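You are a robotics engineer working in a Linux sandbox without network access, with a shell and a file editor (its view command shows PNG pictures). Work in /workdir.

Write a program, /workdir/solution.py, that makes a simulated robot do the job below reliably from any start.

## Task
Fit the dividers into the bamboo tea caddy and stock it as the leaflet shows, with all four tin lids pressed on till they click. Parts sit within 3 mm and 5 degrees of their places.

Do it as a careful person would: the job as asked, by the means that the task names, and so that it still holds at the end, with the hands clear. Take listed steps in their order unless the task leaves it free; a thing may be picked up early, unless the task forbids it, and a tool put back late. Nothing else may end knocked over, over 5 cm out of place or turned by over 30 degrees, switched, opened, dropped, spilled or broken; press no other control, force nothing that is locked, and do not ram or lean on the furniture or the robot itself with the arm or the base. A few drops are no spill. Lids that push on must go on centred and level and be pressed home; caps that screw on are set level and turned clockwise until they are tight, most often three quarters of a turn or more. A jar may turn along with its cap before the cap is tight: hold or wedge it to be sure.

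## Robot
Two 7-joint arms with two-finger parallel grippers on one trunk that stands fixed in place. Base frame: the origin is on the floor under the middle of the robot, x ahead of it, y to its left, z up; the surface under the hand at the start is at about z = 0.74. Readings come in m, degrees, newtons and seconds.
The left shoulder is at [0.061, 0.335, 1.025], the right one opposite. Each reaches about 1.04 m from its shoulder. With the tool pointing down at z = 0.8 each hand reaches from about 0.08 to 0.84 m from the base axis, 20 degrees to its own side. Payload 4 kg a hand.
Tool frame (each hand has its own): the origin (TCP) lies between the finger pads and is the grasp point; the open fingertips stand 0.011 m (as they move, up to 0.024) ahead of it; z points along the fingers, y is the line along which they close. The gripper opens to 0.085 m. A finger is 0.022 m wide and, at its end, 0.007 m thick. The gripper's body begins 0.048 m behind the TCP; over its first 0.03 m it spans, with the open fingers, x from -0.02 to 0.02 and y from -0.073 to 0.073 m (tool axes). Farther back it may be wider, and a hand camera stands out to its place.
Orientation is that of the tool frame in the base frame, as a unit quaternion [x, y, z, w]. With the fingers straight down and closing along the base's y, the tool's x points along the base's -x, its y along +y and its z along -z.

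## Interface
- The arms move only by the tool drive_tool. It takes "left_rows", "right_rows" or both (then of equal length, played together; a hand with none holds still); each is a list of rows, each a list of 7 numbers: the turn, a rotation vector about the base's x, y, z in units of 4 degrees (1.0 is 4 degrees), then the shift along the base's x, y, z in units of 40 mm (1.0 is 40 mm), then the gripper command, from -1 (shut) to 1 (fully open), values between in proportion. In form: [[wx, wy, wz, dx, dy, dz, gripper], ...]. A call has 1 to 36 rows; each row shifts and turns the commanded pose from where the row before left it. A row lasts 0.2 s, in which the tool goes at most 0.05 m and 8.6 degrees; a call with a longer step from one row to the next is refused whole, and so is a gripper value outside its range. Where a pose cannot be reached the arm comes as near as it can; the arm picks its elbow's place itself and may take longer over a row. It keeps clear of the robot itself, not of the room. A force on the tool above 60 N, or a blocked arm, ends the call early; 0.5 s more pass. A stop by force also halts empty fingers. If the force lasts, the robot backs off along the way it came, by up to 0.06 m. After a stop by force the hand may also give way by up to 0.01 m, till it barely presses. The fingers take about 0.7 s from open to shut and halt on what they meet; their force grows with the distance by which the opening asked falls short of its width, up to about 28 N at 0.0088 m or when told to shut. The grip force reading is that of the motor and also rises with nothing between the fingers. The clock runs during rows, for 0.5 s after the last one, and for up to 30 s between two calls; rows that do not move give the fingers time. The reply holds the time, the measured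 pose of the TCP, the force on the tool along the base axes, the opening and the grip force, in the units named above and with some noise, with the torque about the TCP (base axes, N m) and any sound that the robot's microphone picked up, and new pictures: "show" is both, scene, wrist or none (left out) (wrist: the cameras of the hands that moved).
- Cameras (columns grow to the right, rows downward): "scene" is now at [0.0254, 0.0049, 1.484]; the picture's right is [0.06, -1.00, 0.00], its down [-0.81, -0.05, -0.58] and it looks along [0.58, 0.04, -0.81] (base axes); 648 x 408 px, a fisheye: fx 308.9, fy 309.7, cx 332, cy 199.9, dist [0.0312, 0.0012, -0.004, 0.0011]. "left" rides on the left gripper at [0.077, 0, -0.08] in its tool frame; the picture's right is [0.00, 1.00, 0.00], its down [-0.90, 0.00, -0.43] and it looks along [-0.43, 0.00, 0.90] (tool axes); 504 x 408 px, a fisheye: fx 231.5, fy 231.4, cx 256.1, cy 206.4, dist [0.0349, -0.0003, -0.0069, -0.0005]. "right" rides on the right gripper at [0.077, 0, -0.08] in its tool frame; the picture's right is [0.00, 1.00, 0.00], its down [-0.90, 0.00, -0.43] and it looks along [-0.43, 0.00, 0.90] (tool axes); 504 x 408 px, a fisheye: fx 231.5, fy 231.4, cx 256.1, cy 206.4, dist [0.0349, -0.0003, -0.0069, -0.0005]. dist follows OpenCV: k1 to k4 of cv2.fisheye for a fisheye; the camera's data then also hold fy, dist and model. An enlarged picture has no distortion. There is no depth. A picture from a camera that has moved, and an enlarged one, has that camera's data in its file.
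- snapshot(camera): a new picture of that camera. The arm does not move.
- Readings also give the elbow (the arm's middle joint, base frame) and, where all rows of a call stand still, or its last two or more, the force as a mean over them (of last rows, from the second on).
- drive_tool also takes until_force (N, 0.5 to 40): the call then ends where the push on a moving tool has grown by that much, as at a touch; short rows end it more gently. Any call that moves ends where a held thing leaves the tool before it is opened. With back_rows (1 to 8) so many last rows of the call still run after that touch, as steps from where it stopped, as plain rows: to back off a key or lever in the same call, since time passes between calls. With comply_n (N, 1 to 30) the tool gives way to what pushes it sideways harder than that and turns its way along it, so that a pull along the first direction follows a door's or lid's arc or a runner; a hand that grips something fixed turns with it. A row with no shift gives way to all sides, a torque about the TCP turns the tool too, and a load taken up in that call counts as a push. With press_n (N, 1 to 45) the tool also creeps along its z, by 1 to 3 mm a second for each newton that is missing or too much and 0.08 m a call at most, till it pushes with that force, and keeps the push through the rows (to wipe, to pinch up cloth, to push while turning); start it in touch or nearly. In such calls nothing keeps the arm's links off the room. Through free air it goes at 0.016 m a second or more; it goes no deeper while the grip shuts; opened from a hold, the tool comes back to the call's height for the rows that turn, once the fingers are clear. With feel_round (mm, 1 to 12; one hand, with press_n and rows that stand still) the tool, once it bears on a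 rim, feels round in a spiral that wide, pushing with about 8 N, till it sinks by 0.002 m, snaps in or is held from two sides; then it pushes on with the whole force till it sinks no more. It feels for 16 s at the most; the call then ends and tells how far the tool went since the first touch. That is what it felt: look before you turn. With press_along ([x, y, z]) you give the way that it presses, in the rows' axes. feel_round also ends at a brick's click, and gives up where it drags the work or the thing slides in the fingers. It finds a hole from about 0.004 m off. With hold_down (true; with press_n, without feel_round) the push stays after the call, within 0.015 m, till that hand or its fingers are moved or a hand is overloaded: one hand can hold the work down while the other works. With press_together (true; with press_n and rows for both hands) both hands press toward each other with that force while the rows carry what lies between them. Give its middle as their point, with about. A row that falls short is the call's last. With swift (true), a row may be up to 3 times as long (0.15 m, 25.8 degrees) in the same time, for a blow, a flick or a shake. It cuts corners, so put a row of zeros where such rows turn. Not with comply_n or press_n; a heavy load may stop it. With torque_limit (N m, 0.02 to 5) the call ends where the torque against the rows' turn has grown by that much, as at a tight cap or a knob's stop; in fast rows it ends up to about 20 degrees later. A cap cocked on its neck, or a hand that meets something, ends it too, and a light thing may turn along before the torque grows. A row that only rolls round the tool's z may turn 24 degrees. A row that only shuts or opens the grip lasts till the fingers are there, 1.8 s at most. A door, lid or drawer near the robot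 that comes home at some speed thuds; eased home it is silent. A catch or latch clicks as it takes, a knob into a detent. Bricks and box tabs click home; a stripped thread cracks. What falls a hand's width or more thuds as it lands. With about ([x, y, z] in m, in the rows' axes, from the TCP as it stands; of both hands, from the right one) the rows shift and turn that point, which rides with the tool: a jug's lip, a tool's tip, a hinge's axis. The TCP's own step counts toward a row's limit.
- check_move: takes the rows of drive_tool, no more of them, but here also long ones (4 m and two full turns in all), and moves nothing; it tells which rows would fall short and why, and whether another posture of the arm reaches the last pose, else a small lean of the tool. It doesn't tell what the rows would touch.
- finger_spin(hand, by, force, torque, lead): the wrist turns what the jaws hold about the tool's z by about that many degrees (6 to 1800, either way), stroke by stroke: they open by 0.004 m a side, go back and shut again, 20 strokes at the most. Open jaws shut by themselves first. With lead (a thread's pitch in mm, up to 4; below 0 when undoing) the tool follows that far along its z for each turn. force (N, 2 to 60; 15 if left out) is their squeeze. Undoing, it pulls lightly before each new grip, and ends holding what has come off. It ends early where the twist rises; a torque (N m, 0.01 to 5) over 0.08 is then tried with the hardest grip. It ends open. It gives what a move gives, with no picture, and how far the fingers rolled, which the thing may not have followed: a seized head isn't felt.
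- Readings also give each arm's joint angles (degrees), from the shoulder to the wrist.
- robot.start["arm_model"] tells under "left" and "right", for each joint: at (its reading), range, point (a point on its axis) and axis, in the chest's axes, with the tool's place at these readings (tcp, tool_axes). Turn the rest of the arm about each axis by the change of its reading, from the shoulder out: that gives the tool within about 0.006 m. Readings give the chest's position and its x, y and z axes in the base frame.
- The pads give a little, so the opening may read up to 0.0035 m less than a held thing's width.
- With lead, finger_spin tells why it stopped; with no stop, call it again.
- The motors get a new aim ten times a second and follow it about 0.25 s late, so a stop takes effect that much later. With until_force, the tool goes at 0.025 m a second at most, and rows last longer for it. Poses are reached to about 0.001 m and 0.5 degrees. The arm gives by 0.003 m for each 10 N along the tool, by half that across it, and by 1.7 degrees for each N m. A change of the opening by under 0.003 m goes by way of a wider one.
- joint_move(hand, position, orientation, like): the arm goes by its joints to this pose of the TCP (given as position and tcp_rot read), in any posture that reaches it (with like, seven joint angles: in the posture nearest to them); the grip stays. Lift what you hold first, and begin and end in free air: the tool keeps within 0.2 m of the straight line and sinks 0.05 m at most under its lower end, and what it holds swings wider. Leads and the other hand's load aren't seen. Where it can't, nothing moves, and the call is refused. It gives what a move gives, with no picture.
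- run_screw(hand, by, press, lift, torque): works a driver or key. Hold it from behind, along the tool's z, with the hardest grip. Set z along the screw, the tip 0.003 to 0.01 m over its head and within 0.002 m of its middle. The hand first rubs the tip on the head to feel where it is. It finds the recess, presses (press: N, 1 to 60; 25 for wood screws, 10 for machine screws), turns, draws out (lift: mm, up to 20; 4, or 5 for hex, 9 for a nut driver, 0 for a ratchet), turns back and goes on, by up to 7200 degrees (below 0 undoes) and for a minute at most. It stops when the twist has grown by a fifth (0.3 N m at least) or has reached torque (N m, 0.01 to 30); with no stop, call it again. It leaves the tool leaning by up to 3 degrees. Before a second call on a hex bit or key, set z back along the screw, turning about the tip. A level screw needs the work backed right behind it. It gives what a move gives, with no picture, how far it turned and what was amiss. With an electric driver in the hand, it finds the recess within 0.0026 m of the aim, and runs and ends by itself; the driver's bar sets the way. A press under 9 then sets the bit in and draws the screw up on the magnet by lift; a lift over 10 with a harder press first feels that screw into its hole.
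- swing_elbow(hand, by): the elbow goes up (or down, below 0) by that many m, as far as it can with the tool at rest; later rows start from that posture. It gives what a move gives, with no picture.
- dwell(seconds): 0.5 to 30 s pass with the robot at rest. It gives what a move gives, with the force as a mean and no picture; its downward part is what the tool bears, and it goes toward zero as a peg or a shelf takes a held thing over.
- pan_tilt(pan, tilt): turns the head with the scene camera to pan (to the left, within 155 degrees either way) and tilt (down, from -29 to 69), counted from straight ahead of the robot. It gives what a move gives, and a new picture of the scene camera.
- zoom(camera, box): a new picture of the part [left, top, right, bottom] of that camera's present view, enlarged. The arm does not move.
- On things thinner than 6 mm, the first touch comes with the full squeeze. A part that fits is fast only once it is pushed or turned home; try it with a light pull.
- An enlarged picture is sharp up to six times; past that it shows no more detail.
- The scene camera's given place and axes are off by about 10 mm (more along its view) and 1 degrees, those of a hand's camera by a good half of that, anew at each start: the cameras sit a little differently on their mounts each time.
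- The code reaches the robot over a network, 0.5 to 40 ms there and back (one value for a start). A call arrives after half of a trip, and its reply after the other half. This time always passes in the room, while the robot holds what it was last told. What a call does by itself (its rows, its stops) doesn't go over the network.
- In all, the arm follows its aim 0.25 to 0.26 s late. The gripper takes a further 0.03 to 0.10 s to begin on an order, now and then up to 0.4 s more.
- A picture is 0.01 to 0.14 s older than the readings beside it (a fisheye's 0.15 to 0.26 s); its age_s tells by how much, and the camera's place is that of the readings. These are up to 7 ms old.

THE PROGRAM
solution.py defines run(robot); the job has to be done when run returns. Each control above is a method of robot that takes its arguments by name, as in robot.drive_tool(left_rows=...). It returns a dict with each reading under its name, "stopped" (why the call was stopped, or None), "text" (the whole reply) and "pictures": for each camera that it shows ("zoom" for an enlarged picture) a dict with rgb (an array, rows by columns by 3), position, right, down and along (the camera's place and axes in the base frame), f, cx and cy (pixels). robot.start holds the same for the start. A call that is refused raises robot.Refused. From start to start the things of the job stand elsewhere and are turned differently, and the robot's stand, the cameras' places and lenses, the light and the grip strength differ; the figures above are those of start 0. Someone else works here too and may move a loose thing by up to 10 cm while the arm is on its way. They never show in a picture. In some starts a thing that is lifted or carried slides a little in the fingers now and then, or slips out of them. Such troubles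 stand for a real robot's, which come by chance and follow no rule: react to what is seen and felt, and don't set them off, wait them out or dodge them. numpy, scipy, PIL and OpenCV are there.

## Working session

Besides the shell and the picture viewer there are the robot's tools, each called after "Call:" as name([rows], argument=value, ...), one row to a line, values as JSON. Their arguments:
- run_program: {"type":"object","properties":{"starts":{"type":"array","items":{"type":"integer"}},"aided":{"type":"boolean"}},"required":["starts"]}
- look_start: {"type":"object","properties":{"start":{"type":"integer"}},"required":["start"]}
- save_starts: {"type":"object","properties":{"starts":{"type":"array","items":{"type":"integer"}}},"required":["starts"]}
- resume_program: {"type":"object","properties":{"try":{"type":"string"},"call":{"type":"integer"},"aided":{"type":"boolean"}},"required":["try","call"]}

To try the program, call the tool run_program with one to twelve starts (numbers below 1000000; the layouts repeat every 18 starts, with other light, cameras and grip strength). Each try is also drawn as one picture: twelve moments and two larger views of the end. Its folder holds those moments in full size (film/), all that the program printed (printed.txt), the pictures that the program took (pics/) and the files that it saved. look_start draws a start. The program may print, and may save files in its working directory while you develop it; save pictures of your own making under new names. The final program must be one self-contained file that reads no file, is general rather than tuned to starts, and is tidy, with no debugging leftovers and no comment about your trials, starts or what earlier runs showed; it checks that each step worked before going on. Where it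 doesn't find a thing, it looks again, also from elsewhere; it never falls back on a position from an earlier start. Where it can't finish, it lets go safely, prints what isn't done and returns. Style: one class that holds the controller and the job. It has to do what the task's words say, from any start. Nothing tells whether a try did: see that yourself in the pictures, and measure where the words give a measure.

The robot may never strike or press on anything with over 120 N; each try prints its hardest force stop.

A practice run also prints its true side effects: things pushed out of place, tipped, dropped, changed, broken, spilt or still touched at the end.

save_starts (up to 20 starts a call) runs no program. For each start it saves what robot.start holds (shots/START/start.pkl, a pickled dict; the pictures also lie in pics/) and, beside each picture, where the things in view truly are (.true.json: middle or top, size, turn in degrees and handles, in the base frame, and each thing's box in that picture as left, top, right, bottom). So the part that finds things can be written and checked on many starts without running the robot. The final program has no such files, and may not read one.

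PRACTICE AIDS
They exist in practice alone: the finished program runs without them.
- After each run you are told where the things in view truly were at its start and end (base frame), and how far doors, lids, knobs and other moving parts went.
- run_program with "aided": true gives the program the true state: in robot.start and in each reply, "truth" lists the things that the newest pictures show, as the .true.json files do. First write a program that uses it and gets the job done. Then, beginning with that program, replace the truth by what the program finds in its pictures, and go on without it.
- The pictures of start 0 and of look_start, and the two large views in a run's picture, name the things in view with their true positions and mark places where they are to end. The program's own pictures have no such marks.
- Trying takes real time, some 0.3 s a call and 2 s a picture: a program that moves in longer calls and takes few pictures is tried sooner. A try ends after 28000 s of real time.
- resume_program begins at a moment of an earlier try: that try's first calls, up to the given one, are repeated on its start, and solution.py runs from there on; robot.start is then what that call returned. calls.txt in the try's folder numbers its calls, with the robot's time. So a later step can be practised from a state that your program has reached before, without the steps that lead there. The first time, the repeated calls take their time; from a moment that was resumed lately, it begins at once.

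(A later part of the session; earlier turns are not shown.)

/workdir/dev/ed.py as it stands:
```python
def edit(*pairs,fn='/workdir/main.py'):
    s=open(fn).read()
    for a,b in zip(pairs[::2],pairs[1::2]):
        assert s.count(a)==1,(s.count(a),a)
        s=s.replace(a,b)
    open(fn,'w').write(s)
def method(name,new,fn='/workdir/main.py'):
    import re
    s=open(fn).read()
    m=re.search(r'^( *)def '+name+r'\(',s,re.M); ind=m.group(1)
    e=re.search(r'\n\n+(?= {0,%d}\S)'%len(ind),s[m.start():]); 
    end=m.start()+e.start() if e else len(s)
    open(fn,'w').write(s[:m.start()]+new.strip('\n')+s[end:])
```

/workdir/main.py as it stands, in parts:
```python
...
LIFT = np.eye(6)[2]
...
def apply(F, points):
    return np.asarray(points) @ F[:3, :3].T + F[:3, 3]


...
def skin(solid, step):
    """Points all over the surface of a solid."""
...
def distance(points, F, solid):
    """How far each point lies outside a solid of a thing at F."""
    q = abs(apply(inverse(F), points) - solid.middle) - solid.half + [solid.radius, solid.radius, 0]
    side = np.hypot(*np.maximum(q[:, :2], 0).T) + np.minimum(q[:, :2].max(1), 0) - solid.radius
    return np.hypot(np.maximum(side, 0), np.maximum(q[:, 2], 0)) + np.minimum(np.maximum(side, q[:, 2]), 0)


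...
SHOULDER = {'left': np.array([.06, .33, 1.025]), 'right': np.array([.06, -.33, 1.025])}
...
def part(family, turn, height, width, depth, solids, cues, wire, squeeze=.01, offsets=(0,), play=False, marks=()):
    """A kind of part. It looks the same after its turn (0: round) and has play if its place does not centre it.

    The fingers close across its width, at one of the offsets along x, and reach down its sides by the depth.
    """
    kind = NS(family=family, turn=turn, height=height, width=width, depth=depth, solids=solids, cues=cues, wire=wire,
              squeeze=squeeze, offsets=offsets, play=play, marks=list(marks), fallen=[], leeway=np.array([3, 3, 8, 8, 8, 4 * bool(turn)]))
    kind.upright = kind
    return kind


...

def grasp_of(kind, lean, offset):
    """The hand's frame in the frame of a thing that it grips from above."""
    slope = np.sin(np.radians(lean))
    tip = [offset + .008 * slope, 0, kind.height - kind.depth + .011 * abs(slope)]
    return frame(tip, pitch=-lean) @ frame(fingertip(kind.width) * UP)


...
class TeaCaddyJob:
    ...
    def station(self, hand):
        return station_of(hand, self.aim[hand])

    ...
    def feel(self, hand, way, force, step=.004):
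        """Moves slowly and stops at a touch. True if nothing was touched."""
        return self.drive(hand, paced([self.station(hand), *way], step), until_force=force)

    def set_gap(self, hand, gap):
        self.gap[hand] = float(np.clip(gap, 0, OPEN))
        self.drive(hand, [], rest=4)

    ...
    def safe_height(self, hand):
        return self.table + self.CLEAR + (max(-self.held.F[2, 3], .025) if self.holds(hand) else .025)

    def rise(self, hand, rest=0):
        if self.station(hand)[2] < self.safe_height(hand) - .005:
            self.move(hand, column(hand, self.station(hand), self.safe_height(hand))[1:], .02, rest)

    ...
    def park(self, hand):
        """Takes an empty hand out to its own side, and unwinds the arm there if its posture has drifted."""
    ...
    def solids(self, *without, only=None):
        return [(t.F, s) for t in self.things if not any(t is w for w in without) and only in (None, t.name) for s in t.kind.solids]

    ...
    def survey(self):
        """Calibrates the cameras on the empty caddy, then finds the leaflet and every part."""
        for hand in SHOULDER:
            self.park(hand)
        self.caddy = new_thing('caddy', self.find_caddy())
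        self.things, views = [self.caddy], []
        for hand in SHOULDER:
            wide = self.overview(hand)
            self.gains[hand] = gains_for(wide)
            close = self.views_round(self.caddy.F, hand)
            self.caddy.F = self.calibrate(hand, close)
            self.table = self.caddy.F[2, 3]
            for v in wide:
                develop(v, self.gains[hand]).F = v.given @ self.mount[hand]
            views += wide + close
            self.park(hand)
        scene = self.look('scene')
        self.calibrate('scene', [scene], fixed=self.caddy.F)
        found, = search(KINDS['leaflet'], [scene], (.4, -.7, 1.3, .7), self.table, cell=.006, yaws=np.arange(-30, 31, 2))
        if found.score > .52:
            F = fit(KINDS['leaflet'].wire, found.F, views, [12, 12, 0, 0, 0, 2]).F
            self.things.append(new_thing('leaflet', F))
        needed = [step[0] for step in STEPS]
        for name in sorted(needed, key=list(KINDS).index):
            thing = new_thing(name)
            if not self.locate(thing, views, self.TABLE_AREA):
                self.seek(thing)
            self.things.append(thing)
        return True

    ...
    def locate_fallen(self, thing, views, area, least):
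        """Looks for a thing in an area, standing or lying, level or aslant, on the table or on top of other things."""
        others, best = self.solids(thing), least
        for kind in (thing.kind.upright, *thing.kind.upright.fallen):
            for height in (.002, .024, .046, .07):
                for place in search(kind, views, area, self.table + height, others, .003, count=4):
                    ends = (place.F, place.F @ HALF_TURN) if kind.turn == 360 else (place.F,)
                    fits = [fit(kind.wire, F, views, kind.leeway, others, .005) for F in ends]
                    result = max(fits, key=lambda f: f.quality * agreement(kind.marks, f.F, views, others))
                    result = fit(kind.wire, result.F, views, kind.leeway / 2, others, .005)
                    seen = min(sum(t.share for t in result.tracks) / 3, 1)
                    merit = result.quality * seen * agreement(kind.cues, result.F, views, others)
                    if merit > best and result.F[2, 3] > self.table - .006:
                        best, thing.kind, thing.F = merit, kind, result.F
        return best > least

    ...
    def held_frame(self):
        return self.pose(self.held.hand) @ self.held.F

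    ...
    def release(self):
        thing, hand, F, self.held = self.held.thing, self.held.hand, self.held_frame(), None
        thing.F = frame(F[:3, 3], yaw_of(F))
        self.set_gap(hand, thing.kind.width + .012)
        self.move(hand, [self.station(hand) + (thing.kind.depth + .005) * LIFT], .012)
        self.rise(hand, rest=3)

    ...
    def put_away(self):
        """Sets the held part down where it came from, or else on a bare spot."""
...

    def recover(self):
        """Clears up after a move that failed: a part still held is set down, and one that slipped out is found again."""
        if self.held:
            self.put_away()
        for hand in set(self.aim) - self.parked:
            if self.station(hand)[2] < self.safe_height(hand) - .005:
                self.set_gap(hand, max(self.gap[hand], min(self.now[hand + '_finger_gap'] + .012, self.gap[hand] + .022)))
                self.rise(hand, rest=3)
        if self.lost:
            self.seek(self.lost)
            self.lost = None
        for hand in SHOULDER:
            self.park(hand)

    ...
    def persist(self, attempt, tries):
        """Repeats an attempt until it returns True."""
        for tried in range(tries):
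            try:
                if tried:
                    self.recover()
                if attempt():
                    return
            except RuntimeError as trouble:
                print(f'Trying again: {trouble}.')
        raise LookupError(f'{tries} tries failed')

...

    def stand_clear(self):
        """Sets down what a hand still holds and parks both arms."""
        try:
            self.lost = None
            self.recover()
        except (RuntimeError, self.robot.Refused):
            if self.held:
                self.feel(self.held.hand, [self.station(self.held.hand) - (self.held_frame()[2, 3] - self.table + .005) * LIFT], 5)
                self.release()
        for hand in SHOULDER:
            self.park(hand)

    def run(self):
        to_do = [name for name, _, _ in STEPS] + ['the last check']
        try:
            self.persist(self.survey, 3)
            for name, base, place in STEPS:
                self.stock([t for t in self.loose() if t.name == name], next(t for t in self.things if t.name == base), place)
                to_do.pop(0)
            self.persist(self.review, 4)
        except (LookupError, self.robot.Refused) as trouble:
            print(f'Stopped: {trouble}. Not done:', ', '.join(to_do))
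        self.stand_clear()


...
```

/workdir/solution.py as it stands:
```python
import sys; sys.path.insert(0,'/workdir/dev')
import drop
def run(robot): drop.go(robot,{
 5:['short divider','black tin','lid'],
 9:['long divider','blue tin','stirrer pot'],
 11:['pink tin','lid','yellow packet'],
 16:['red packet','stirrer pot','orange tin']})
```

```bash
cd /workdir; for s in 5 11 16; do echo "######## $s"; grep -E '^==|!!|LOST|FOUND|Error|via|meeting|closed|reach|misfit|pick|drop' runs/022_start$s/dev.txt | cut -c1-220; done
```

```text
######## 5
== drop short divider #48 t=105.2 real 203 cpu 75
  drop cost 0.0016648150564862235 [  0.6    0.14   0.8  -39.22   0.    35.  ]
  pick short divider left cost 0.3 room 0.02 from [0.496 0.335 0.79  1.248 0.    0.   ] (0.3) to [0.496 0.335 0.79  1.248 0.    0.   ] (0.3) 
    closed {'left': ([-0.1, 0.2, 0.2], 0.0052, [-12, 39, -17, 107, 18, 36, -17])}
  picked 0.0052 23.7 [-0.1, 0.2, 0.2]
== dropped short divider #60 t=159.7 real 227 cpu 76
  LOST at [635.5 141.1 760.8 | -39.1 0.0 34.8]
  LOST truth [('short divider', [0.519, 0.413, 0.766], -89.0, 0), ('short divider', [0.52, 0.375, 0.766], -89.0, 0), ('short divider', [0.628, 0.134, 0.742], 50.0, 90)]
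  FOUND True short divider/0 [627.6 133.5 738.8 | 139.8 -0.2 2.6] TRUE-err [-0.4 -0.4 -0.7] yaw -0.2 tilt 90 [63, 65, 67, 69, 71] cpu 14
== short divider #72 t=197.0 real 265 cpu 90
  via left cost 0.2 lean 0 to [ 0.434  0.022  0.793 88.347  0.     0.   ]
  pick short divider left cost 0.0 room 0.02 from [  0.594   0.163   0.762 -40.156  -0.173  -2.61 ] (0.0) to [ 0.434  0.022  0.793 88.347  0.     0.   ] (0.0) 
    closed {'left': ([0.5, 0.3, 0.5], 0.0442, [9, 53, -12, 79, 10, 50, 17])}
  picked 0.0442 23.9 [0.5, 0.3, 0.5]
    meeting 0.18344121512549402 180 [  0.5    0.     0.95 -25.    10.   -60.  ]
    closed {'left': ([-0.1, -0.5, -0.1], 0.0442, [-14, 54, -40, 85, -34, 60, 36]), 'right': ([0.7, 0.9, 0.3], 0.0052, [-10, 27, -42, 102, 7, 27, -50])}
  misfit short divider 0.0 [1.8 0.1 0.0 | 0.3 0.0 0.0] TRUE-err [-0.4  1.1 -1.1] yaw 0.3 tilt 0
== drop black tin #108 t=270.3 real 311 cpu 91
  drop cost 0.3039638827664346 [  0.41  -0.12   0.82  44.66 -45.     0.  ]
  pick black tin left cost 1.0 room 0.02 from [  0.382  -0.136   0.807 -60.     20.      0.   ] (0.0) to [  0.382  -0.136   0.807 -60.     20.      0.   ] (0.0) 
  !! Trying again: the black tin is no longer under the hand.
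== drop black tin #120 t=301.7 real 325 cpu 92
  drop cost 0.2547312112014849 [  0.41  -0.12   0.82  44.83 -45.     0.  ]
  pick black tin left cost 1.0 room 0.02 from [  0.382  -0.136   0.808 -30.     20.      0.   ] (0.0) to [  0.382  -0.136   0.808 -30.     20.      0.   ] (0.0) 
  !! Trying again: something has been moved.
== drop black tin #123 t=315.4 real 330 cpu 92
  drop cost 0.30806320015113203 [  0.47  -0.1    0.82  30.55 -45.     0.  ]
  pick black tin left cost 1.0 room 0.02 from [  0.444  -0.118   0.81  -60.     20.      0.   ] (0.0) to [  0.444  -0.118   0.81  -60.     20.      0.   ] (0.0) 
    closed {'left': ([0.8, -0.1, 0.2], 0.0552, [27, 47, -32, 96, 44, 27, -23])}
  picked 0.0552 20.6 [0.8, -0.1, 0.2]
  !! Trying again: the black tin slipped out of the fingers.
  File "/workdir/dev/drop.py", line 31, in run
    raise LookupError(f'{tries} tries failed')
LookupError: 3 tries failed
== drop lid #133 t=340.3 real 342 cpu 93
  drop cost 1.3759610267235987 [  0.38   0.15   0.87 -40.3  -75.     0.  ]
  pick lid right cost 4.2 room 0.02 from [  0.357   0.161   0.776 120.     40.      0.   ] (0.2) to [  0.357   0.161   0.776 120.     40.      0.   ] (0.2) 
    closed {'right': ([-0.8, 0.0, 2.3], 0.0179, [10, 68, -52, 92, 16, 28, 72])}
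  picked 0.0179 22.7 [-0.8, 0.0, 2.3]
== dropped lid #145 t=370.9 real 358 cpu 93
  LOST at [346.7 173.6 878.9 | 140.8 65.0 -178.7]
  LOST truth [('tin lid', [0.604, -0.489, 0.752], 72.0, 0), ('tin lid', [0.408, -0.237, 0.755], -90.0, 0)]
  FOUND False lid [346.7 173.6 878.9 | 140.8 65.0 -178.7] TRUE-err [-89.4  30.8 122. ] yaw 0.0 tilt 0 [149, 151, 153, 158, 160] cpu 6
  FOUND True lid/0 [676.8 -150.3 790.7 | 170.1 -9.9 0.7] TRUE-err [267.8  87.   48.5] yaw -9.9 tilt 0 [162, 167, 169, 171, 176, 179, 181, 183] cpu 17
  FOUND True lid [413.5 -236.6 750.1 | 0.0 -0.7 -0.1] TRUE-err [5.4 0.4 6.6] yaw 0.0 tilt 0 [185, 187, 189, 191, 193] cpu 7
  FOUND True lid/0 [435.9 -124.1 745.9 | 84.3 -29.3 2.6] TRUE-err [ 28.2 109.6   3.2] yaw -5.7 tilt 0 [196, 198, 200, 202, 204] cpu 6
  FOUND True lid/0 [434.4 -128.2 768.3 | 74.6 28.7 2.0] TRUE-err [ 29.1 117.1  22.6] yaw -15.4 tilt 0 [209, 211, 213, 215, 220, 222, 224, 226] cpu 16
  FOUND True lid/0 [656.7 -143.0 790.7 | -47.6 13.6 0.1] TRUE-err [252.8  89.5  46.9] yaw 42.4 tilt 0 [229, 231, 233, 235, 238] cpu 7
  FOUND True lid [607.3 -471.5 753.4 | -0.0 -0.6 2.7] TRUE-err [ 3.2 16.9 12.9] yaw 0.0 tilt 0 [241, 243, 245, 247, 252] cpu 7
  File "/workdir/dev/drop.py", line 31, in run
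  File "/workdir/dev/drop.py", line 31, in <lambda>
  File "/workdir/dev/drop.py", line 24, in tip
    s.set_gap(h,t.kind.width+.025); s.rise(h); s.lost=t; s.head('dropped '+t.name); s.recover()
    raise LookupError(f'the {thing.name} is nowhere to be seen')
LookupError: the lid is nowhere to be seen
== end #253 t=687.5 real 581 cpu 160
######## 11
== drop pink tin #48 t=106.0 real 207 cpu 75
  drop cost 0.6820249970571757 [   0.65   -0.55    0.82 -137.66  -45.      0.  ]
  pick pink tin right cost 1.0 room 0.02 from [  0.668  -0.524   0.809 -15.     20.      0.   ] (0.0) to [  0.668  -0.524   0.809 -15.     20.      0.   ] (0.0) 
  !! Trying again: the pink tin is no longer under the hand.
== drop pink tin #55 t=151.3 real 223 cpu 75
  drop cost 0.47086703411215 [  0.67  -0.49   0.82 102.36 -45.     0.  ]
  pick pink tin right cost 1.0 room 0.02 from [  0.671  -0.522   0.809 -45.     20.      0.   ] (0.0) to [  0.671  -0.522   0.809 -45.     20.      0.   ] (0.0) 
  !! Trying again: something has been moved.
== drop pink tin #58 t=160.1 real 227 cpu 75
  drop cost 0.7088753080343146 [   0.74   -0.55    0.82 -135.84  -45.      0.  ]
  pick pink tin right cost 1.0 room 0.02 from [  0.759  -0.529   0.809 -15.     20.      0.   ] (0.0) to [  0.759  -0.529   0.809 -15.     20.      0.   ] (0.0) 
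    closed {'right': ([-0.6, 0.1, 0.3], 0.0568, [-27, 59, -24, 64, 29, 43, -16])}
  picked 0.0568 27.4 [-0.6, 0.1, 0.3]
== dropped pink tin #69 t=186.3 real 241 cpu 76
  LOST at [783.9 -510.0 784.4 | -135.6 64.8 0.3]
  LOST truth [('pink whitener tin', [0.753, -0.559, 0.769], 142.0, 90)]
  FOUND True pink tin/0 [752.4 -559.5 737.6 | -128.7 0.3 0.0] TRUE-err [-0.7 -0.6 -2.9] yaw -0.7 tilt 90 [72, 74, 76, 78, 80] cpu 11
== pink tin #81 t=219.3 real 273 cpu 87
  via right cost 4.7 lean 10 to [  0.462  -0.073   0.816 -32.084  10.      0.   ]
  pick pink tin right cost 1.3 room 0.02 from [ 0.751 -0.561  0.776 51.291 10.312 -0.003] (1.0) to [  0.462  -0.073   0.816 -32.084  10.      0.   ] (0.0) 
    closed {'right': ([-0.7, 0.2, 1.1], 0.0562, [-29, 76, -33, 27, 23, 77, 67])}
  picked 0.0562 24.1 [-0.7, 0.2, 1.1]
    meeting 1.9131268993296147 180 [  0.5    0.     0.95 -48.31 -58.45  19.38]
    closed {'left': ([1.0, 2.1, 0.3], 0.0566, [4, 20, -35, 108, 12, 25, 24]), 'right': ([-1.4, -1.3, -2.5], 0.0562, [-9, 50, -31, 86, -42, 64, -49])}
  misfit pink tin 0.3 [-0.2 -0.3 0.0 | 59.7 0.0 0.0] TRUE-err [-0.7  0.4 -0.6] yaw 0.0 tilt 0
== drop lid #118 t=294.5 real 325 cpu 89
  drop cost 1.174822361080079 [  0.34   0.08   0.83  74.08 -75.     0.  ]
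  pick lid left cost 4.3 room 0.02 from [   0.341    0.055    0.774 -120.      40.       0.   ] (0.3) to [   0.341    0.055    0.774 -120.      40.       0.   ] (0.3) 
    closed {'left': ([-0.5, -0.3, 4.4], 0.0183, [-22, 67, -59, 115, 28, 29, 77])}
  picked 0.0183 23.1 [-0.5, -0.3, 4.4]
== dropped lid #131 t=330.7 real 342 cpu 89
  LOST at [334.3 39.2 840.0 | -106.0 64.8 -179.8]
  LOST truth [('tin lid', [0.347, -0.313, 0.755], 102.0, 0), ('tin lid', [0.358, -0.237, 0.755], -90.0, 0)]
  FOUND True lid [304.4 26.9 737.7 | 0.0 -1.6 -0.1] TRUE-err [-53.9 264.   -5.8] yaw 0.0 tilt 0 [135, 141, 143, 145, 147] cpu 7
== lid #150 t=388.2 real 375 cpu 96
  pick lid left cost 1.0 room 0.02 from [  0.303   0.027   0.773 -30.004   1.398   0.7  ] (0.0) to [  0.465  -0.075   0.839 -47.39    0.      0.   ] (1.0) 
    closed {'left': ([-0.1, -1.4, 2.0], 0.0183, [29, 41, -32, 118, 44, 32, -63])}
  picked 0.0183 28.1 [-0.1, -1.4, 2.0]
  misfit pink tin 1.9 [-0.5 -1.8 0.0 | 45.0 0.0 0.0] TRUE-err [-0.3  0.5 -1.1] yaw 0.0 tilt 0
== drop yellow packet #173 t=427.8 real 401 cpu 97
  drop cost 1.0125715512657782 [  0.35   0.34   0.86 -51.09 -35.     0.  ]
  pick yellow packet right cost 1.1 room 0.02 from [ 0.329  0.367  0.85  74.479 10.     0.   ] (0.9) to [ 0.329  0.367  0.85  74.479 10.     0.   ] (0.9) 
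  !! Trying again: something has been moved.
== drop yellow packet #180 t=454.4 real 413 cpu 98
  drop cost 1.2690336644553617 [  0.35   0.34   0.86 -50.96 -35.     0.  ]
  pick yellow packet right cost 1.0 room 0.02 from [ 0.325  0.362  0.853 74.45  10.     0.   ] (0.7) to [ 0.325  0.362  0.853 74.45  10.     0.   ] (0.7) 
    closed {'right': ([0.2, -0.6, 2.0], 0.055, [58, 70, -48, 34, 46, 76, -8])}
  picked 0.055 22.4 [0.2, -0.6, 2.0]
== dropped yellow packet #192 t=484.2 real 429 cpu 98
  LOST at [301.0 397.1 778.1 | -51.0 45.0 0.2]
  LOST truth [('yellow tea packet', [0.32, 0.3, 0.777], -135.0, 93)]
  FOUND True yellow packet/0 [317.1 301.0 748.7 | -45.4 2.7 0.4] TRUE-err [-2.1 -0.1 -0.9] yaw -0.4 tilt 93 [199, 201, 203, 208, 210] cpu 11
  FOUND True yellow packet/0 [316.9 299.4 749.2 | -45.7 3.1 -3.7] TRUE-err [-0.8 -0.5 -0.5] yaw -0.7 tilt 93 [213, 218, 220, 225, 227] cpu 11
== yellow packet #228 t=591.9 real 505 cpu 121
  via right cost 0.8 lean 0 to [ 0.537 -0.009  0.854 -2.169  0.     0.   ]
  pick yellow packet right cost 0.6 room 0.02 from [  0.322   0.298   0.793 133.678  13.109   3.795] (0.3) to [ 0.537 -0.009  0.854 -2.169  0.     0.   ] (0.0) 
    closed {'right': ([-0.3, -0.1, 0.5], 0.0557, [47, 72, -51, 45, 36, 74, 57])}
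  picked 0.0557 22.9 [-0.3, -0.1, 0.5]
    meeting 0.20466556709048236 180 [  0.5    0.     0.95 -51.04 -53.83  17.11]
    closed {'left': ([1.2, 0.8, 1.3], 0.0552, [13, 16, -26, 108, 9, 29, 25]), 'right': ([-1.0, -0.6, -3.5], 0.0549, [-8, 47, -30, 87, -40, 61, -51])}
  misfit yellow packet 0.8 [0.6 0.5 0.0 | 89.9 0.0 0.0] TRUE-err [ 0.3 -0.3 -0.2] yaw -1.3 tilt 0
== end #267 t=684.7 real 569 cpu 123
######## 16
== drop red packet #48 t=106.1 real 209 cpu 76
  drop cost 1.3522824106981297 [   0.78   -0.43    0.86 -146.41  -25.      0.  ]
  pick red packet right cost 1.0 room 0.02 from [  0.808  -0.413   0.851 -14.516  20.      0.   ] (0.0) to [  0.808  -0.413   0.851 -14.516  20.      0.   ] (0.0) 
    closed {'right': ([-0.5, 0.1, -0.1], 0.0552, [-14, 58, -20, 54, 26, 51, -21])}
  picked 0.0552 22.5 [-0.5, 0.1, -0.1]
== dropped red packet #59 t=162.8 real 233 cpu 76
  LOST at [845.4 -390.0 778.3 | -146.2 45.0 -0.2]
  LOST truth [('red tea packet', [0.779, -0.449, 0.774], 0.0, 85)]
  FOUND True red packet/0 [778.2 -448.7 747.0 | -142.6 -4.8 -4.5] TRUE-err [2.3 0.  0.2] yaw 37.4 tilt 85 [62, 64, 66, 68, 70] cpu 10
  FOUND True red packet/0 [777.3 -448.4 747.6 | -142.6 -4.7 -4.1] TRUE-err [1.2 0.4 0.8] yaw 37.4 tilt 85 [73, 75, 77, 79, 81] cpu 10
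== red packet #84 t=229.6 real 292 cpu 96
  pick green packet right cost 1.8 room 0.02 from [ 0.693 -0.389  0.851  2.337  0.     0.   ] (0.0) to [ 0.48  -0.352  0.846 -2.039  0.     0.   ] (0.0) ASIDE
    closed {'right': ([0.4, 0.4, 0.7], 0.0553, [-13, 55, -17, 57, 15, 70, -1])}
  picked 0.0553 28.0 [0.4, 0.4, 0.7]
  via right cost 1.8 lean 0 to [ 0.63   0.093  0.854 -2.039  0.     0.   ]
  pick red packet right cost 1.5 room 0.02 from [ 0.779 -0.451  0.793 35.914 15.293  4.221] (0.5) to [ 0.63   0.093  0.854 -2.039  0.     0.   ] (0.0) 
    closed {'right': ([0.8, -0.1, -0.5], 0.0551, [-22, 70, -24, 38, 9, 67, 49])}
  picked 0.0551 22.9 [0.8, -0.1, -0.5]
    meeting 0.21051433862111107 180 [  0.5    0.     0.95 -53.31 -48.97  15.34]
    closed {'left': ([-0.1, -0.3, 0.8], 0.0539, [5, 23, -40, 100, 21, 42, 13]), 'right': ([-0.7, -0.2, -1.1], 0.054, [-1, 42, -21, 88, -42, 62, -51])}
  misfit red packet 0.4 [0.2 0.3 0.0 | 90.5 0.0 0.0] TRUE-err [-0.2  0.3 -0.3] yaw 0.2 tilt 0
== drop stirrer pot #137 t=336.9 real 363 cpu 100
  drop cost 0.470213794640968 [  0.7    0.43   0.82 -89.83 -35.     0.  ]
  pick stirrer pot left cost 1.0 room 0.02 from [  0.695   0.446   0.807 -15.     20.      0.   ] (0.0) to [  0.695   0.446   0.807 -15.     20.      0.   ] (0.0) 
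    closed {'left': ([0.3, 0.4, 0.9], 0.0393, [-28, 52, -25, 82, 17, 33, 17])}
  picked 0.0393 31.6 [0.3, 0.4, 0.9]
== dropped stirrer pot #149 t=369.5 real 379 cpu 100
  LOST at [698.3 482.9 774.8 | -89.4 55.0 0.3]
  LOST truth [('stirrer pot', [0.699, 0.41, 0.785], -32.0, 52)]
  FOUND False stirrer pot [698.3 482.9 774.8 | -89.4 55.0 0.3] TRUE-err [-0.5 32.8 17.9] yaw 0.0 tilt 52 [152, 154, 156, 158, 160] cpu 12
  FOUND False stirrer pot [698.3 482.9 774.8 | -89.4 55.0 0.3] TRUE-err [-0.5 32.8 17.9] yaw 0.0 tilt 52 [162, 167, 169, 171, 176, 179, 181, 183] cpu 40
  FOUND True stirrer pot/0 [839.1 -114.6 818.6 | -98.3 -7.3 0.4] TRUE-err [ 136.7 -546.6   56.6] yaw 23.7 tilt 52 [188, 190, 192, 194, 197, 199, 201, 203] cpu 40
  FOUND True stirrer pot/0 [616.5 -265.3 736.8 | 1.6 -2.6 -0.0] TRUE-err [ -58.5 -674.6  -27.1] yaw 33.6 tilt 52 [206, 208, 210, 212, 214] cpu 12
  FOUND True stirrer pot/0 [471.4 -275.7 765.6 | -96.9 11.1 -0.9] TRUE-err [-230.7 -713.9   -4.6] yaw 25.1 tilt 52 [217, 219, 221, 223, 225] cpu 12
  File "/workdir/dev/drop.py", line 31, in run
  File "/workdir/dev/drop.py", line 31, in <lambda>
  File "/workdir/dev/drop.py", line 24, in tip
    s.set_gap(h,t.kind.width+.025); s.rise(h); s.lost=t; s.head('dropped '+t.name); s.recover()
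    raise LookupError(f'the {thing.name} is nowhere to be seen')
LookupError: the stirrer pot is nowhere to be seen
== drop orange tin #226 t=628.1 real 624 cpu 217
  drop cost 0.2293578926259201 [   0.59   -0.41    0.82 -105.3   -45.      0.  ]
  pick orange tin right cost 1.0 room 0.02 from [  0.593  -0.378   0.814 -30.     20.      0.   ] (0.0) to [  0.593  -0.378   0.814 -30.     20.      0.   ] (0.0) 
    closed {'right': ([-0.1, 1.2, 0.2], 0.0566, [4, 37, 4, 107, 22, 20, -51])}
  picked 0.0566 32.0 [-0.1, 1.2, 0.2]
== dropped orange tin #237 t=653.3 real 637 cpu 217
  LOST at [604.0 -350.6 785.9 | -105.3 65.2 -0.3]
  LOST truth [('orange cocoa tin', [0.537, -0.379, 0.772], 157.0, 90)]
  FOUND True orange tin/0 [535.8 -382.8 740.4 | -110.8 -3.2 -0.0] TRUE-err [-0.6 -2.3 -3.1] yaw 2.2 tilt 90 [240, 242, 244, 246, 248] cpu 11
== orange tin #249 t=689.7 real 666 cpu 232
  pick green packet right cost 1.0 room 0.02 from [ 0.48  -0.351  0.851 -1.999  0.     0.   ] (0.0) to [ 0.676 -0.384  0.846 -2.295  0.     0.   ] (0.0) ASIDE
  !! Trying again: something has been moved.
  pick green packet right cost 1.0 room 0.02 from [ 0.48  -0.351  0.851 -1.999  0.     0.   ] (0.0) to [ 0.676 -0.384  0.846 -2.295  0.     0.   ] (0.0) ASIDE
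    closed {'right': ([0.2, -0.4, 0.4], 0.0558, [-20, 32, -25, 107, 18, 45, -16])}
  picked 0.0558 27.8 [0.2, -0.4, 0.4]
  via right cost 1.0 lean 0 to [  0.557  -0.043   0.814 -17.295   0.      0.   ]
  pick orange tin right cost 0.1 room 0.02 from [ 0.537 -0.381  0.777 69.181 -3.17   0.028] (0.1) to [  0.557  -0.043   0.814 -17.295   0.      0.   ] (0.0) 
    closed {'right': ([0.9, 0.2, 2.4], 0.0569, [-22, 48, -30, 96, 35, 47, 44])}
  picked 0.0569 29.0 [0.9, 0.2, 2.4]
    meeting 0.7884714423409944 270 [  0.5    0.     0.95 -48.23 -58.58  19.45]
    closed {'left': ([-1.9, 0.7, 0.5], 0.0569, [13, 17, -20, 111, -17, 21, -38]), 'right': ([0.2, -0.3, -2.0], 0.0569, [-5, 48, -23, 86, -47, 68, -45])}
  misfit orange tin 0.7 [0.4 0.6 0.0 | 74.7 0.0 0.0] TRUE-err [-0.2 -0.2 -1. ] yaw 0.0 tilt 0
== end #308 t=828.9 real 753 cpu 247
```

```bash
cd /workdir; cat dev/cases.py; cat dev/tfall.py; cat dev/show.py; cd dev; python show.py 022_start16 152,156,160 1 nowire
```

```text
from show import *
import main as M, time, re, glob
from tplan import J
CASES=[('021_start11','pink tin',[62,64,66,68,70]),('021_start11','lid',[87,89,91,93,95]),('021_start11','yellow packet',[117,119,121,123,128]),
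('021_start5','short divider',[63,66,69,71,73]),('021_start5','black tin',[89,91,93,98,100]),('021_start5','lid',[117,119,121,126,128]),
('021_start9','long divider',[63,65,67,69,71]),('021_start9','blue tin',[88,90,92,97,99]),('021_start9','stirrer pot',[115,117,119,121,123]),
('020_start117','orange tin',[89,91,93,95]),('020_start117','purple packet',[111,113,115,117]),('020_start117','lid',[66,68,70,72]),('020_start119','pink tin',[66,68,70,72]),('020_start119','lid',[90,92,94,96])]
exec(open('/workdir/dev/cases.py').read())
def case(i):
    run,name,ns=CASES[i]; L=[load(run,n) for n in ns]; V=[v for v,_ in L]; D=L[0][1]
    j=J(NS(start={})); j.things=D.things; j.table=D.table; j.caddy=j.things[0]
    mid=np.mean([v.F[:2,3] for v in V],0)
    t=max([t for t in j.things if t.name==name],key=lambda t:tilt_of(t.F)-np.linalg.norm(t.F[:2,3]-mid))
    T=[u for _,d in L for u in d.truth if name.split()[0] in u['name'] and name.split()[-1] in u['name']]
    u=min(T,key=lambda u:np.linalg.norm(u['centre'][:2]-t.F[:2,3])) if T else None
    return j,t,V,u
def kn(k): return next(n for n,x in ALL.items() if x is k)
def fs(F):
    e=Rotation.from_matrix(F[:3,:3]).as_euler('ZYX',degrees=True); return f"[{F[0,3]*1e3:.0f} {F[1,3]*1e3:.0f} {F[2,3]*1e3:.0f} | {e[0]:.0f} {e[1]:.0f} {e[2]:.0f}]"
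if __name__=='__main__':
    ims=[]; _fit=M.fit; _ag=M.agreement; rec=[]; last={}
    def fit(w,F,*a,**k): r=_fit(w,F,*a,**k); last.update(r=r,w=w); return r
    def ag(c,F,*a):
        x=_ag(c,F,*a); r=last['r']; n=next(n for n,k in ALL.items() if k.wire is last['w']); sh=sum(t.share for t in r.tracks)
        if c is ALL[n].cues: rec.append((r.quality*x*min(sh/3,1),r.quality,x,round(sh,1),n,F))
        return x
    M.fit=fit; M.agreement=ag
    for i in map(int,sys.argv[1].split(',')) if len(sys.argv)>1 else range(len(CASES)):
        j,t,V,u=case(i); rec.clear(); t0=time.time(); F0=t.F
        ok=j.locate_fallen(t,V,around(t.F,.35),.28)
        mid=apply(t.F@getattr(t.kind,'rest',np.eye(4)),[0,0,t.kind.upright.height/2])
        print(i,CASES[i][:2],ok,kn(t.kind),fs(t.F),'err',u and (((mid-u['centre'])*1e3).round(0),u['yaw'],u['tilt']),f'{time.time()-t0:.0f}s {len(rec)}')
        shown=[]; k=t.kind
        if ok and k.turn==360: print('      flip',[(round(_fit(k.wire,G,V,[1]*6,j.solids(t)).quality,2),round(_ag(k.marks,G,V,j.solids(t)),2)) for G in (t.F,t.F@HALF_TURN)])
        for m,q,a,n,k,F in sorted(rec,key=lambda r:-r[0]):
            if all(k!=k2 or np.linalg.norm((F-G)[:3,3])>.006 for k2,G in shown) and len(shown)<2: shown.append((k,F)); print(f'      {m:.2f} q{q:.2f} a{a:.2f} n{n} {k} {fs(F)}')
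        c=t.F[:3,3] if ok or u is None else np.array(u['centre'])
        for v in V[2:3]:
            im=draw(v,[(t.kind.wire,t.F,(0,255,255))] if ok else [],2); p=np.clip((project(v,c)*2).astype(int),150,[858,666]); ims.append(im[p[1]-150:p[1]+150,p[0]-150:p[0]+150])
    sheet(ims,6)
"""show.py RUN call,call,... [scale] [nowire]: draws saved views with the believed wires"""
import sys,pickle; sys.path.insert(0,'/workdir')
from main import *
ALL={**KINDS,**{f'{n}/{i}':f for n,k in KINDS.items() for i,f in enumerate(getattr(k,'fallen',[]))}}
def load(run,n):
    D=pickle.load(open(f'/workdir/runs/{run}/view{n:04d}.pkl','rb')); v=NS(**D['view'])
    if 'raw' not in D['view']: v.raw=v.rgb; v.rgb=v.rgb.astype('f4')
    else: develop(v,D['gains'][v.camera] if v.camera in D['gains'] else gains_for([v]))
    D['things']=[NS(name=t[0],kind=ALL.get(t[4] if len(t)>3 else t[0]),F=t[1],place=t[2],goal=t[3] if len(t)>3 else None) for t in D['things']]; return v,NS(**D)
def draw(v,wires,k=1.5):
    im=cv2.resize(v.rgb.astype('u1'),None,fx=k,fy=k,interpolation=cv2.INTER_CUBIC)
    for W,F,col in wires:
        t=trace(v,W,F,np.zeros(6),[],0)
        if t:
            for u in (t.pixels+.5)*k-.5: cv2.circle(im,tuple(np.round(u*4).astype(int)),2,col,-1,cv2.LINE_AA,2)
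    return im
def sheet(ims,cols=3,fn='/workdir/tmp/a.png'):
    h=max(i.shape[0] for i in ims); w=max(i.shape[1] for i in ims); cols=min(cols,len(ims))
    ims=[np.pad(i,((0,h-i.shape[0]),(0,w-i.shape[1]),(0,0))) for i in ims]; ims+=[ims[0]*0]*(-len(ims)%cols)
    cv2.imwrite(fn,np.vstack([np.hstack(ims[i:i+cols]) for i in range(0,len(ims),cols)])[...,::-1])
if __name__=='__main__':
    ims=[]
    for n in sys.argv[2].split(','):
        v,D=load(sys.argv[1],int(n))
        W=[(ALL[D.held[0]].wire,D.held[1],(0,255,255))] if D.held else [(t.kind.wire,t.F,(0,255,255)) for t in D.things]
        ims.append(draw(v,[] if len(sys.argv)>4 else W,float(sys.argv[3]) if len(sys.argv)>3 else 1))
    sheet(ims)
```

View /workdir/tmp/a.png

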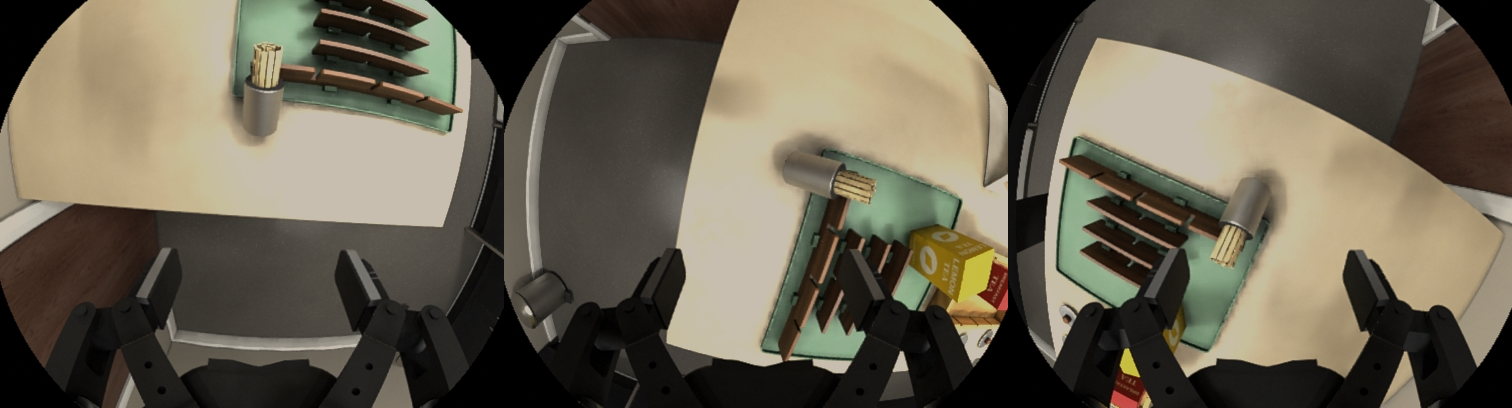

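```bash
cd /workdir; cp main.py tmp/main_022.py; cat dev/ed.py; cd dev; python - <<'E'
from ed import *
edit("""                    if merit > best and result.F[2, 3] > self.table - .006:
""","""                    if merit > best and result.F[2, 3] > self.table - .006 and not overlaps(kind, result.F, others):
""",
"""def grasp_of(kind, lean, offset):""",
'''def overlaps(kind, F, solids):
    """Whether a part at F would reach well into one of the solids."""
    points = apply(F @ kind.rest, np.vstack([skin(s, .005) for s in kind.upright.solids]))
    return any(distance(points, G, solid).min() < -.005 for G, solid in solids)


def grasp_of(kind, lean, offset):''',
"""    kind.upright = kind
""","""    kind.upright, kind.rest = kind, np.eye(4)
""",
"""            except RuntimeError as trouble:
                print(f'Trying again""","""            except (RuntimeError, self.robot.Refused) as trouble:
                print(f'Trying again""",
"""        except (LookupError, self.robot.Refused) as trouble:""","""        except LookupError as trouble:""")
method('stand_clear','''    def stand_clear(self):
        """Sets down what a hand still holds, if need be right under it, and parks both arms."""
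        troubles = suppress(RuntimeError, self.robot.Refused)
        with troubles:
            if self.held:
                self.put_away()
        with troubles:
            if self.held:
                hand, height = self.held.hand, self.held_frame()[2, 3] - self.table
                self.feel(hand, [self.station(hand) - (height + .005) * LIFT], 5)
                self.release()
        for hand in SHOULDER:
            with troubles:
                self.free(hand)
                self.park(hand)
''')
edit("""        for hand in set(self.aim) - self.parked:
            if self.station(hand)[2] < self.safe_height(hand) - .005:
                self.set_gap(hand, max(self.gap[hand], min(self.now[hand + '_finger_gap'] + .012, self.gap[hand] + .022)))
                self.rise(hand, rest=3)
""","""        for hand in SHOULDER:
            self.free(hand)
""","""    def recover(self):""",'''    def free(self, hand):
        """Opens an empty hand that is down among the things a little, and takes it straight up."""
        if hand in self.aim and self.station(hand)[2] < self.safe_height(hand) - .005:
            self.set_gap(hand, np.clip(self.now[hand + '_finger_gap'] + .012, self.gap[hand], self.gap[hand] + .022))
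            self.rise(hand, rest=3)

    def recover(self):''')
E
python tfall.py 2>&1 | grep -v '^  ' | cut -c1-200; cd ..; printf "import sys\nsys.path.insert(0,'/workdir/dev')\nimport wrap\ndef run(robot):\n    wrap.go(robot)\n" > solution.py
```

```text
def edit(*pairs,fn='/workdir/main.py'):
    s=open(fn).read()
    for a,b in zip(pairs[::2],pairs[1::2]):
        assert s.count(a)==1,(s.count(a),a)
        s=s.replace(a,b)
    open(fn,'w').write(s)
def method(name,new,fn='/workdir/main.py'):
    import re
    s=open(fn).read()
    m=re.search(r'^( *)def '+name+r'\(',s,re.M); ind=m.group(1)
    e=re.search(r'\n\n+(?= {0,%d}\S)'%len(ind),s[m.start():]); 
    end=m.start()+e.start() if e else len(s)
    open(fn,'w').write(s[:m.start()]+new.strip('\n')+s[end:])
0 ('021_start11', 'pink tin') True pink tin/0 [649 -551 739 | -135 -0 -0] err (array([-1.,  0., -2.]), 135.0, 90) 11s 32
1 ('021_start11', 'lid') True lid/0 [380 -11 740 | 168 -0 0] err (array([ 19., 226.,  -3.]), -90.0, 0) 6s 32
2 ('021_start11', 'yellow packet') True yellow packet/0 [316 300 749 | -44 3 -0] err (array([-1., -0., -1.]), -134.0, 93) 11s 32
3 ('021_start5', 'short divider') True short divider/0 [571 150 738 | 136 -1 3] err (array([ 0., -1., -1.]), 47.0, 90) 15s 32
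4 ('021_start5', 'black tin') True black tin/0 [441 -155 736 | 43 -1 -0] err (array([ 0., -1., -3.]), 134.0, 89) 11s 32
5 ('021_start5', 'lid') True lid/0 [662 -56 773 | 176 -3 0] err (array([ 215., -192.,   33.]), 136.0, 0) 6s 32
6 ('021_start9', 'long divider') True long divider/0 [714 462 746 | 169 0 19] err (array([ 0., -0., -1.]), -11.0, 72) 27s 32
7 ('021_start9', 'blue tin') True blue tin/0 [460 -140 737 | -150 -0 -0] err (array([-1.,  1., -3.]), -59.0, 90) 11s 32
8 ('021_start9', 'stirrer pot') True stirrer pot/0 [726 269 739 | 144 -1 -0] err (array([-1., -0., -1.]), 54.0, 90) 12s 32
9 ('020_start117', 'orange tin') True orange tin/0 [391 578 739 | 116 2 -0] err (array([-1.,  1., -1.]), 27.0, 90) 10s 32
10 ('020_start117', 'purple packet') True purple packet/0 [503 -235 749 | 87 -4 0] err (array([-1.,  1., -0.]), -90.0, 86) 9s 32
11 ('020_start117', 'lid') True lid [570 560 740 | 0 2 2] err (array([213., 797.,  -3.]), -90.0, 0) 5s 32
12 ('020_start119', 'pink tin') True pink tin [359 -486 741 | -0 1 -0] err (array([1., 2., 1.]), -142.0, 0) 10s 32
13 ('020_start119', 'lid') True lid [664 261 740 | 0 1 3] err (array([306., 498.,  -4.]), -90.0, 0) 4s 32
```

```bash
cd /workdir; cat solution.py; grep -n "def free\|def overlaps\|def stand_clear" main.py; python -c "import main"
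```

```text
import sys
sys.path.insert(0,'/workdir/dev')
import wrap
def run(robot):
    wrap.go(robot)
597:def overlaps(kind, F, solids):
1349:    def free(self, hand):
1422:    def stand_clear(self):
```

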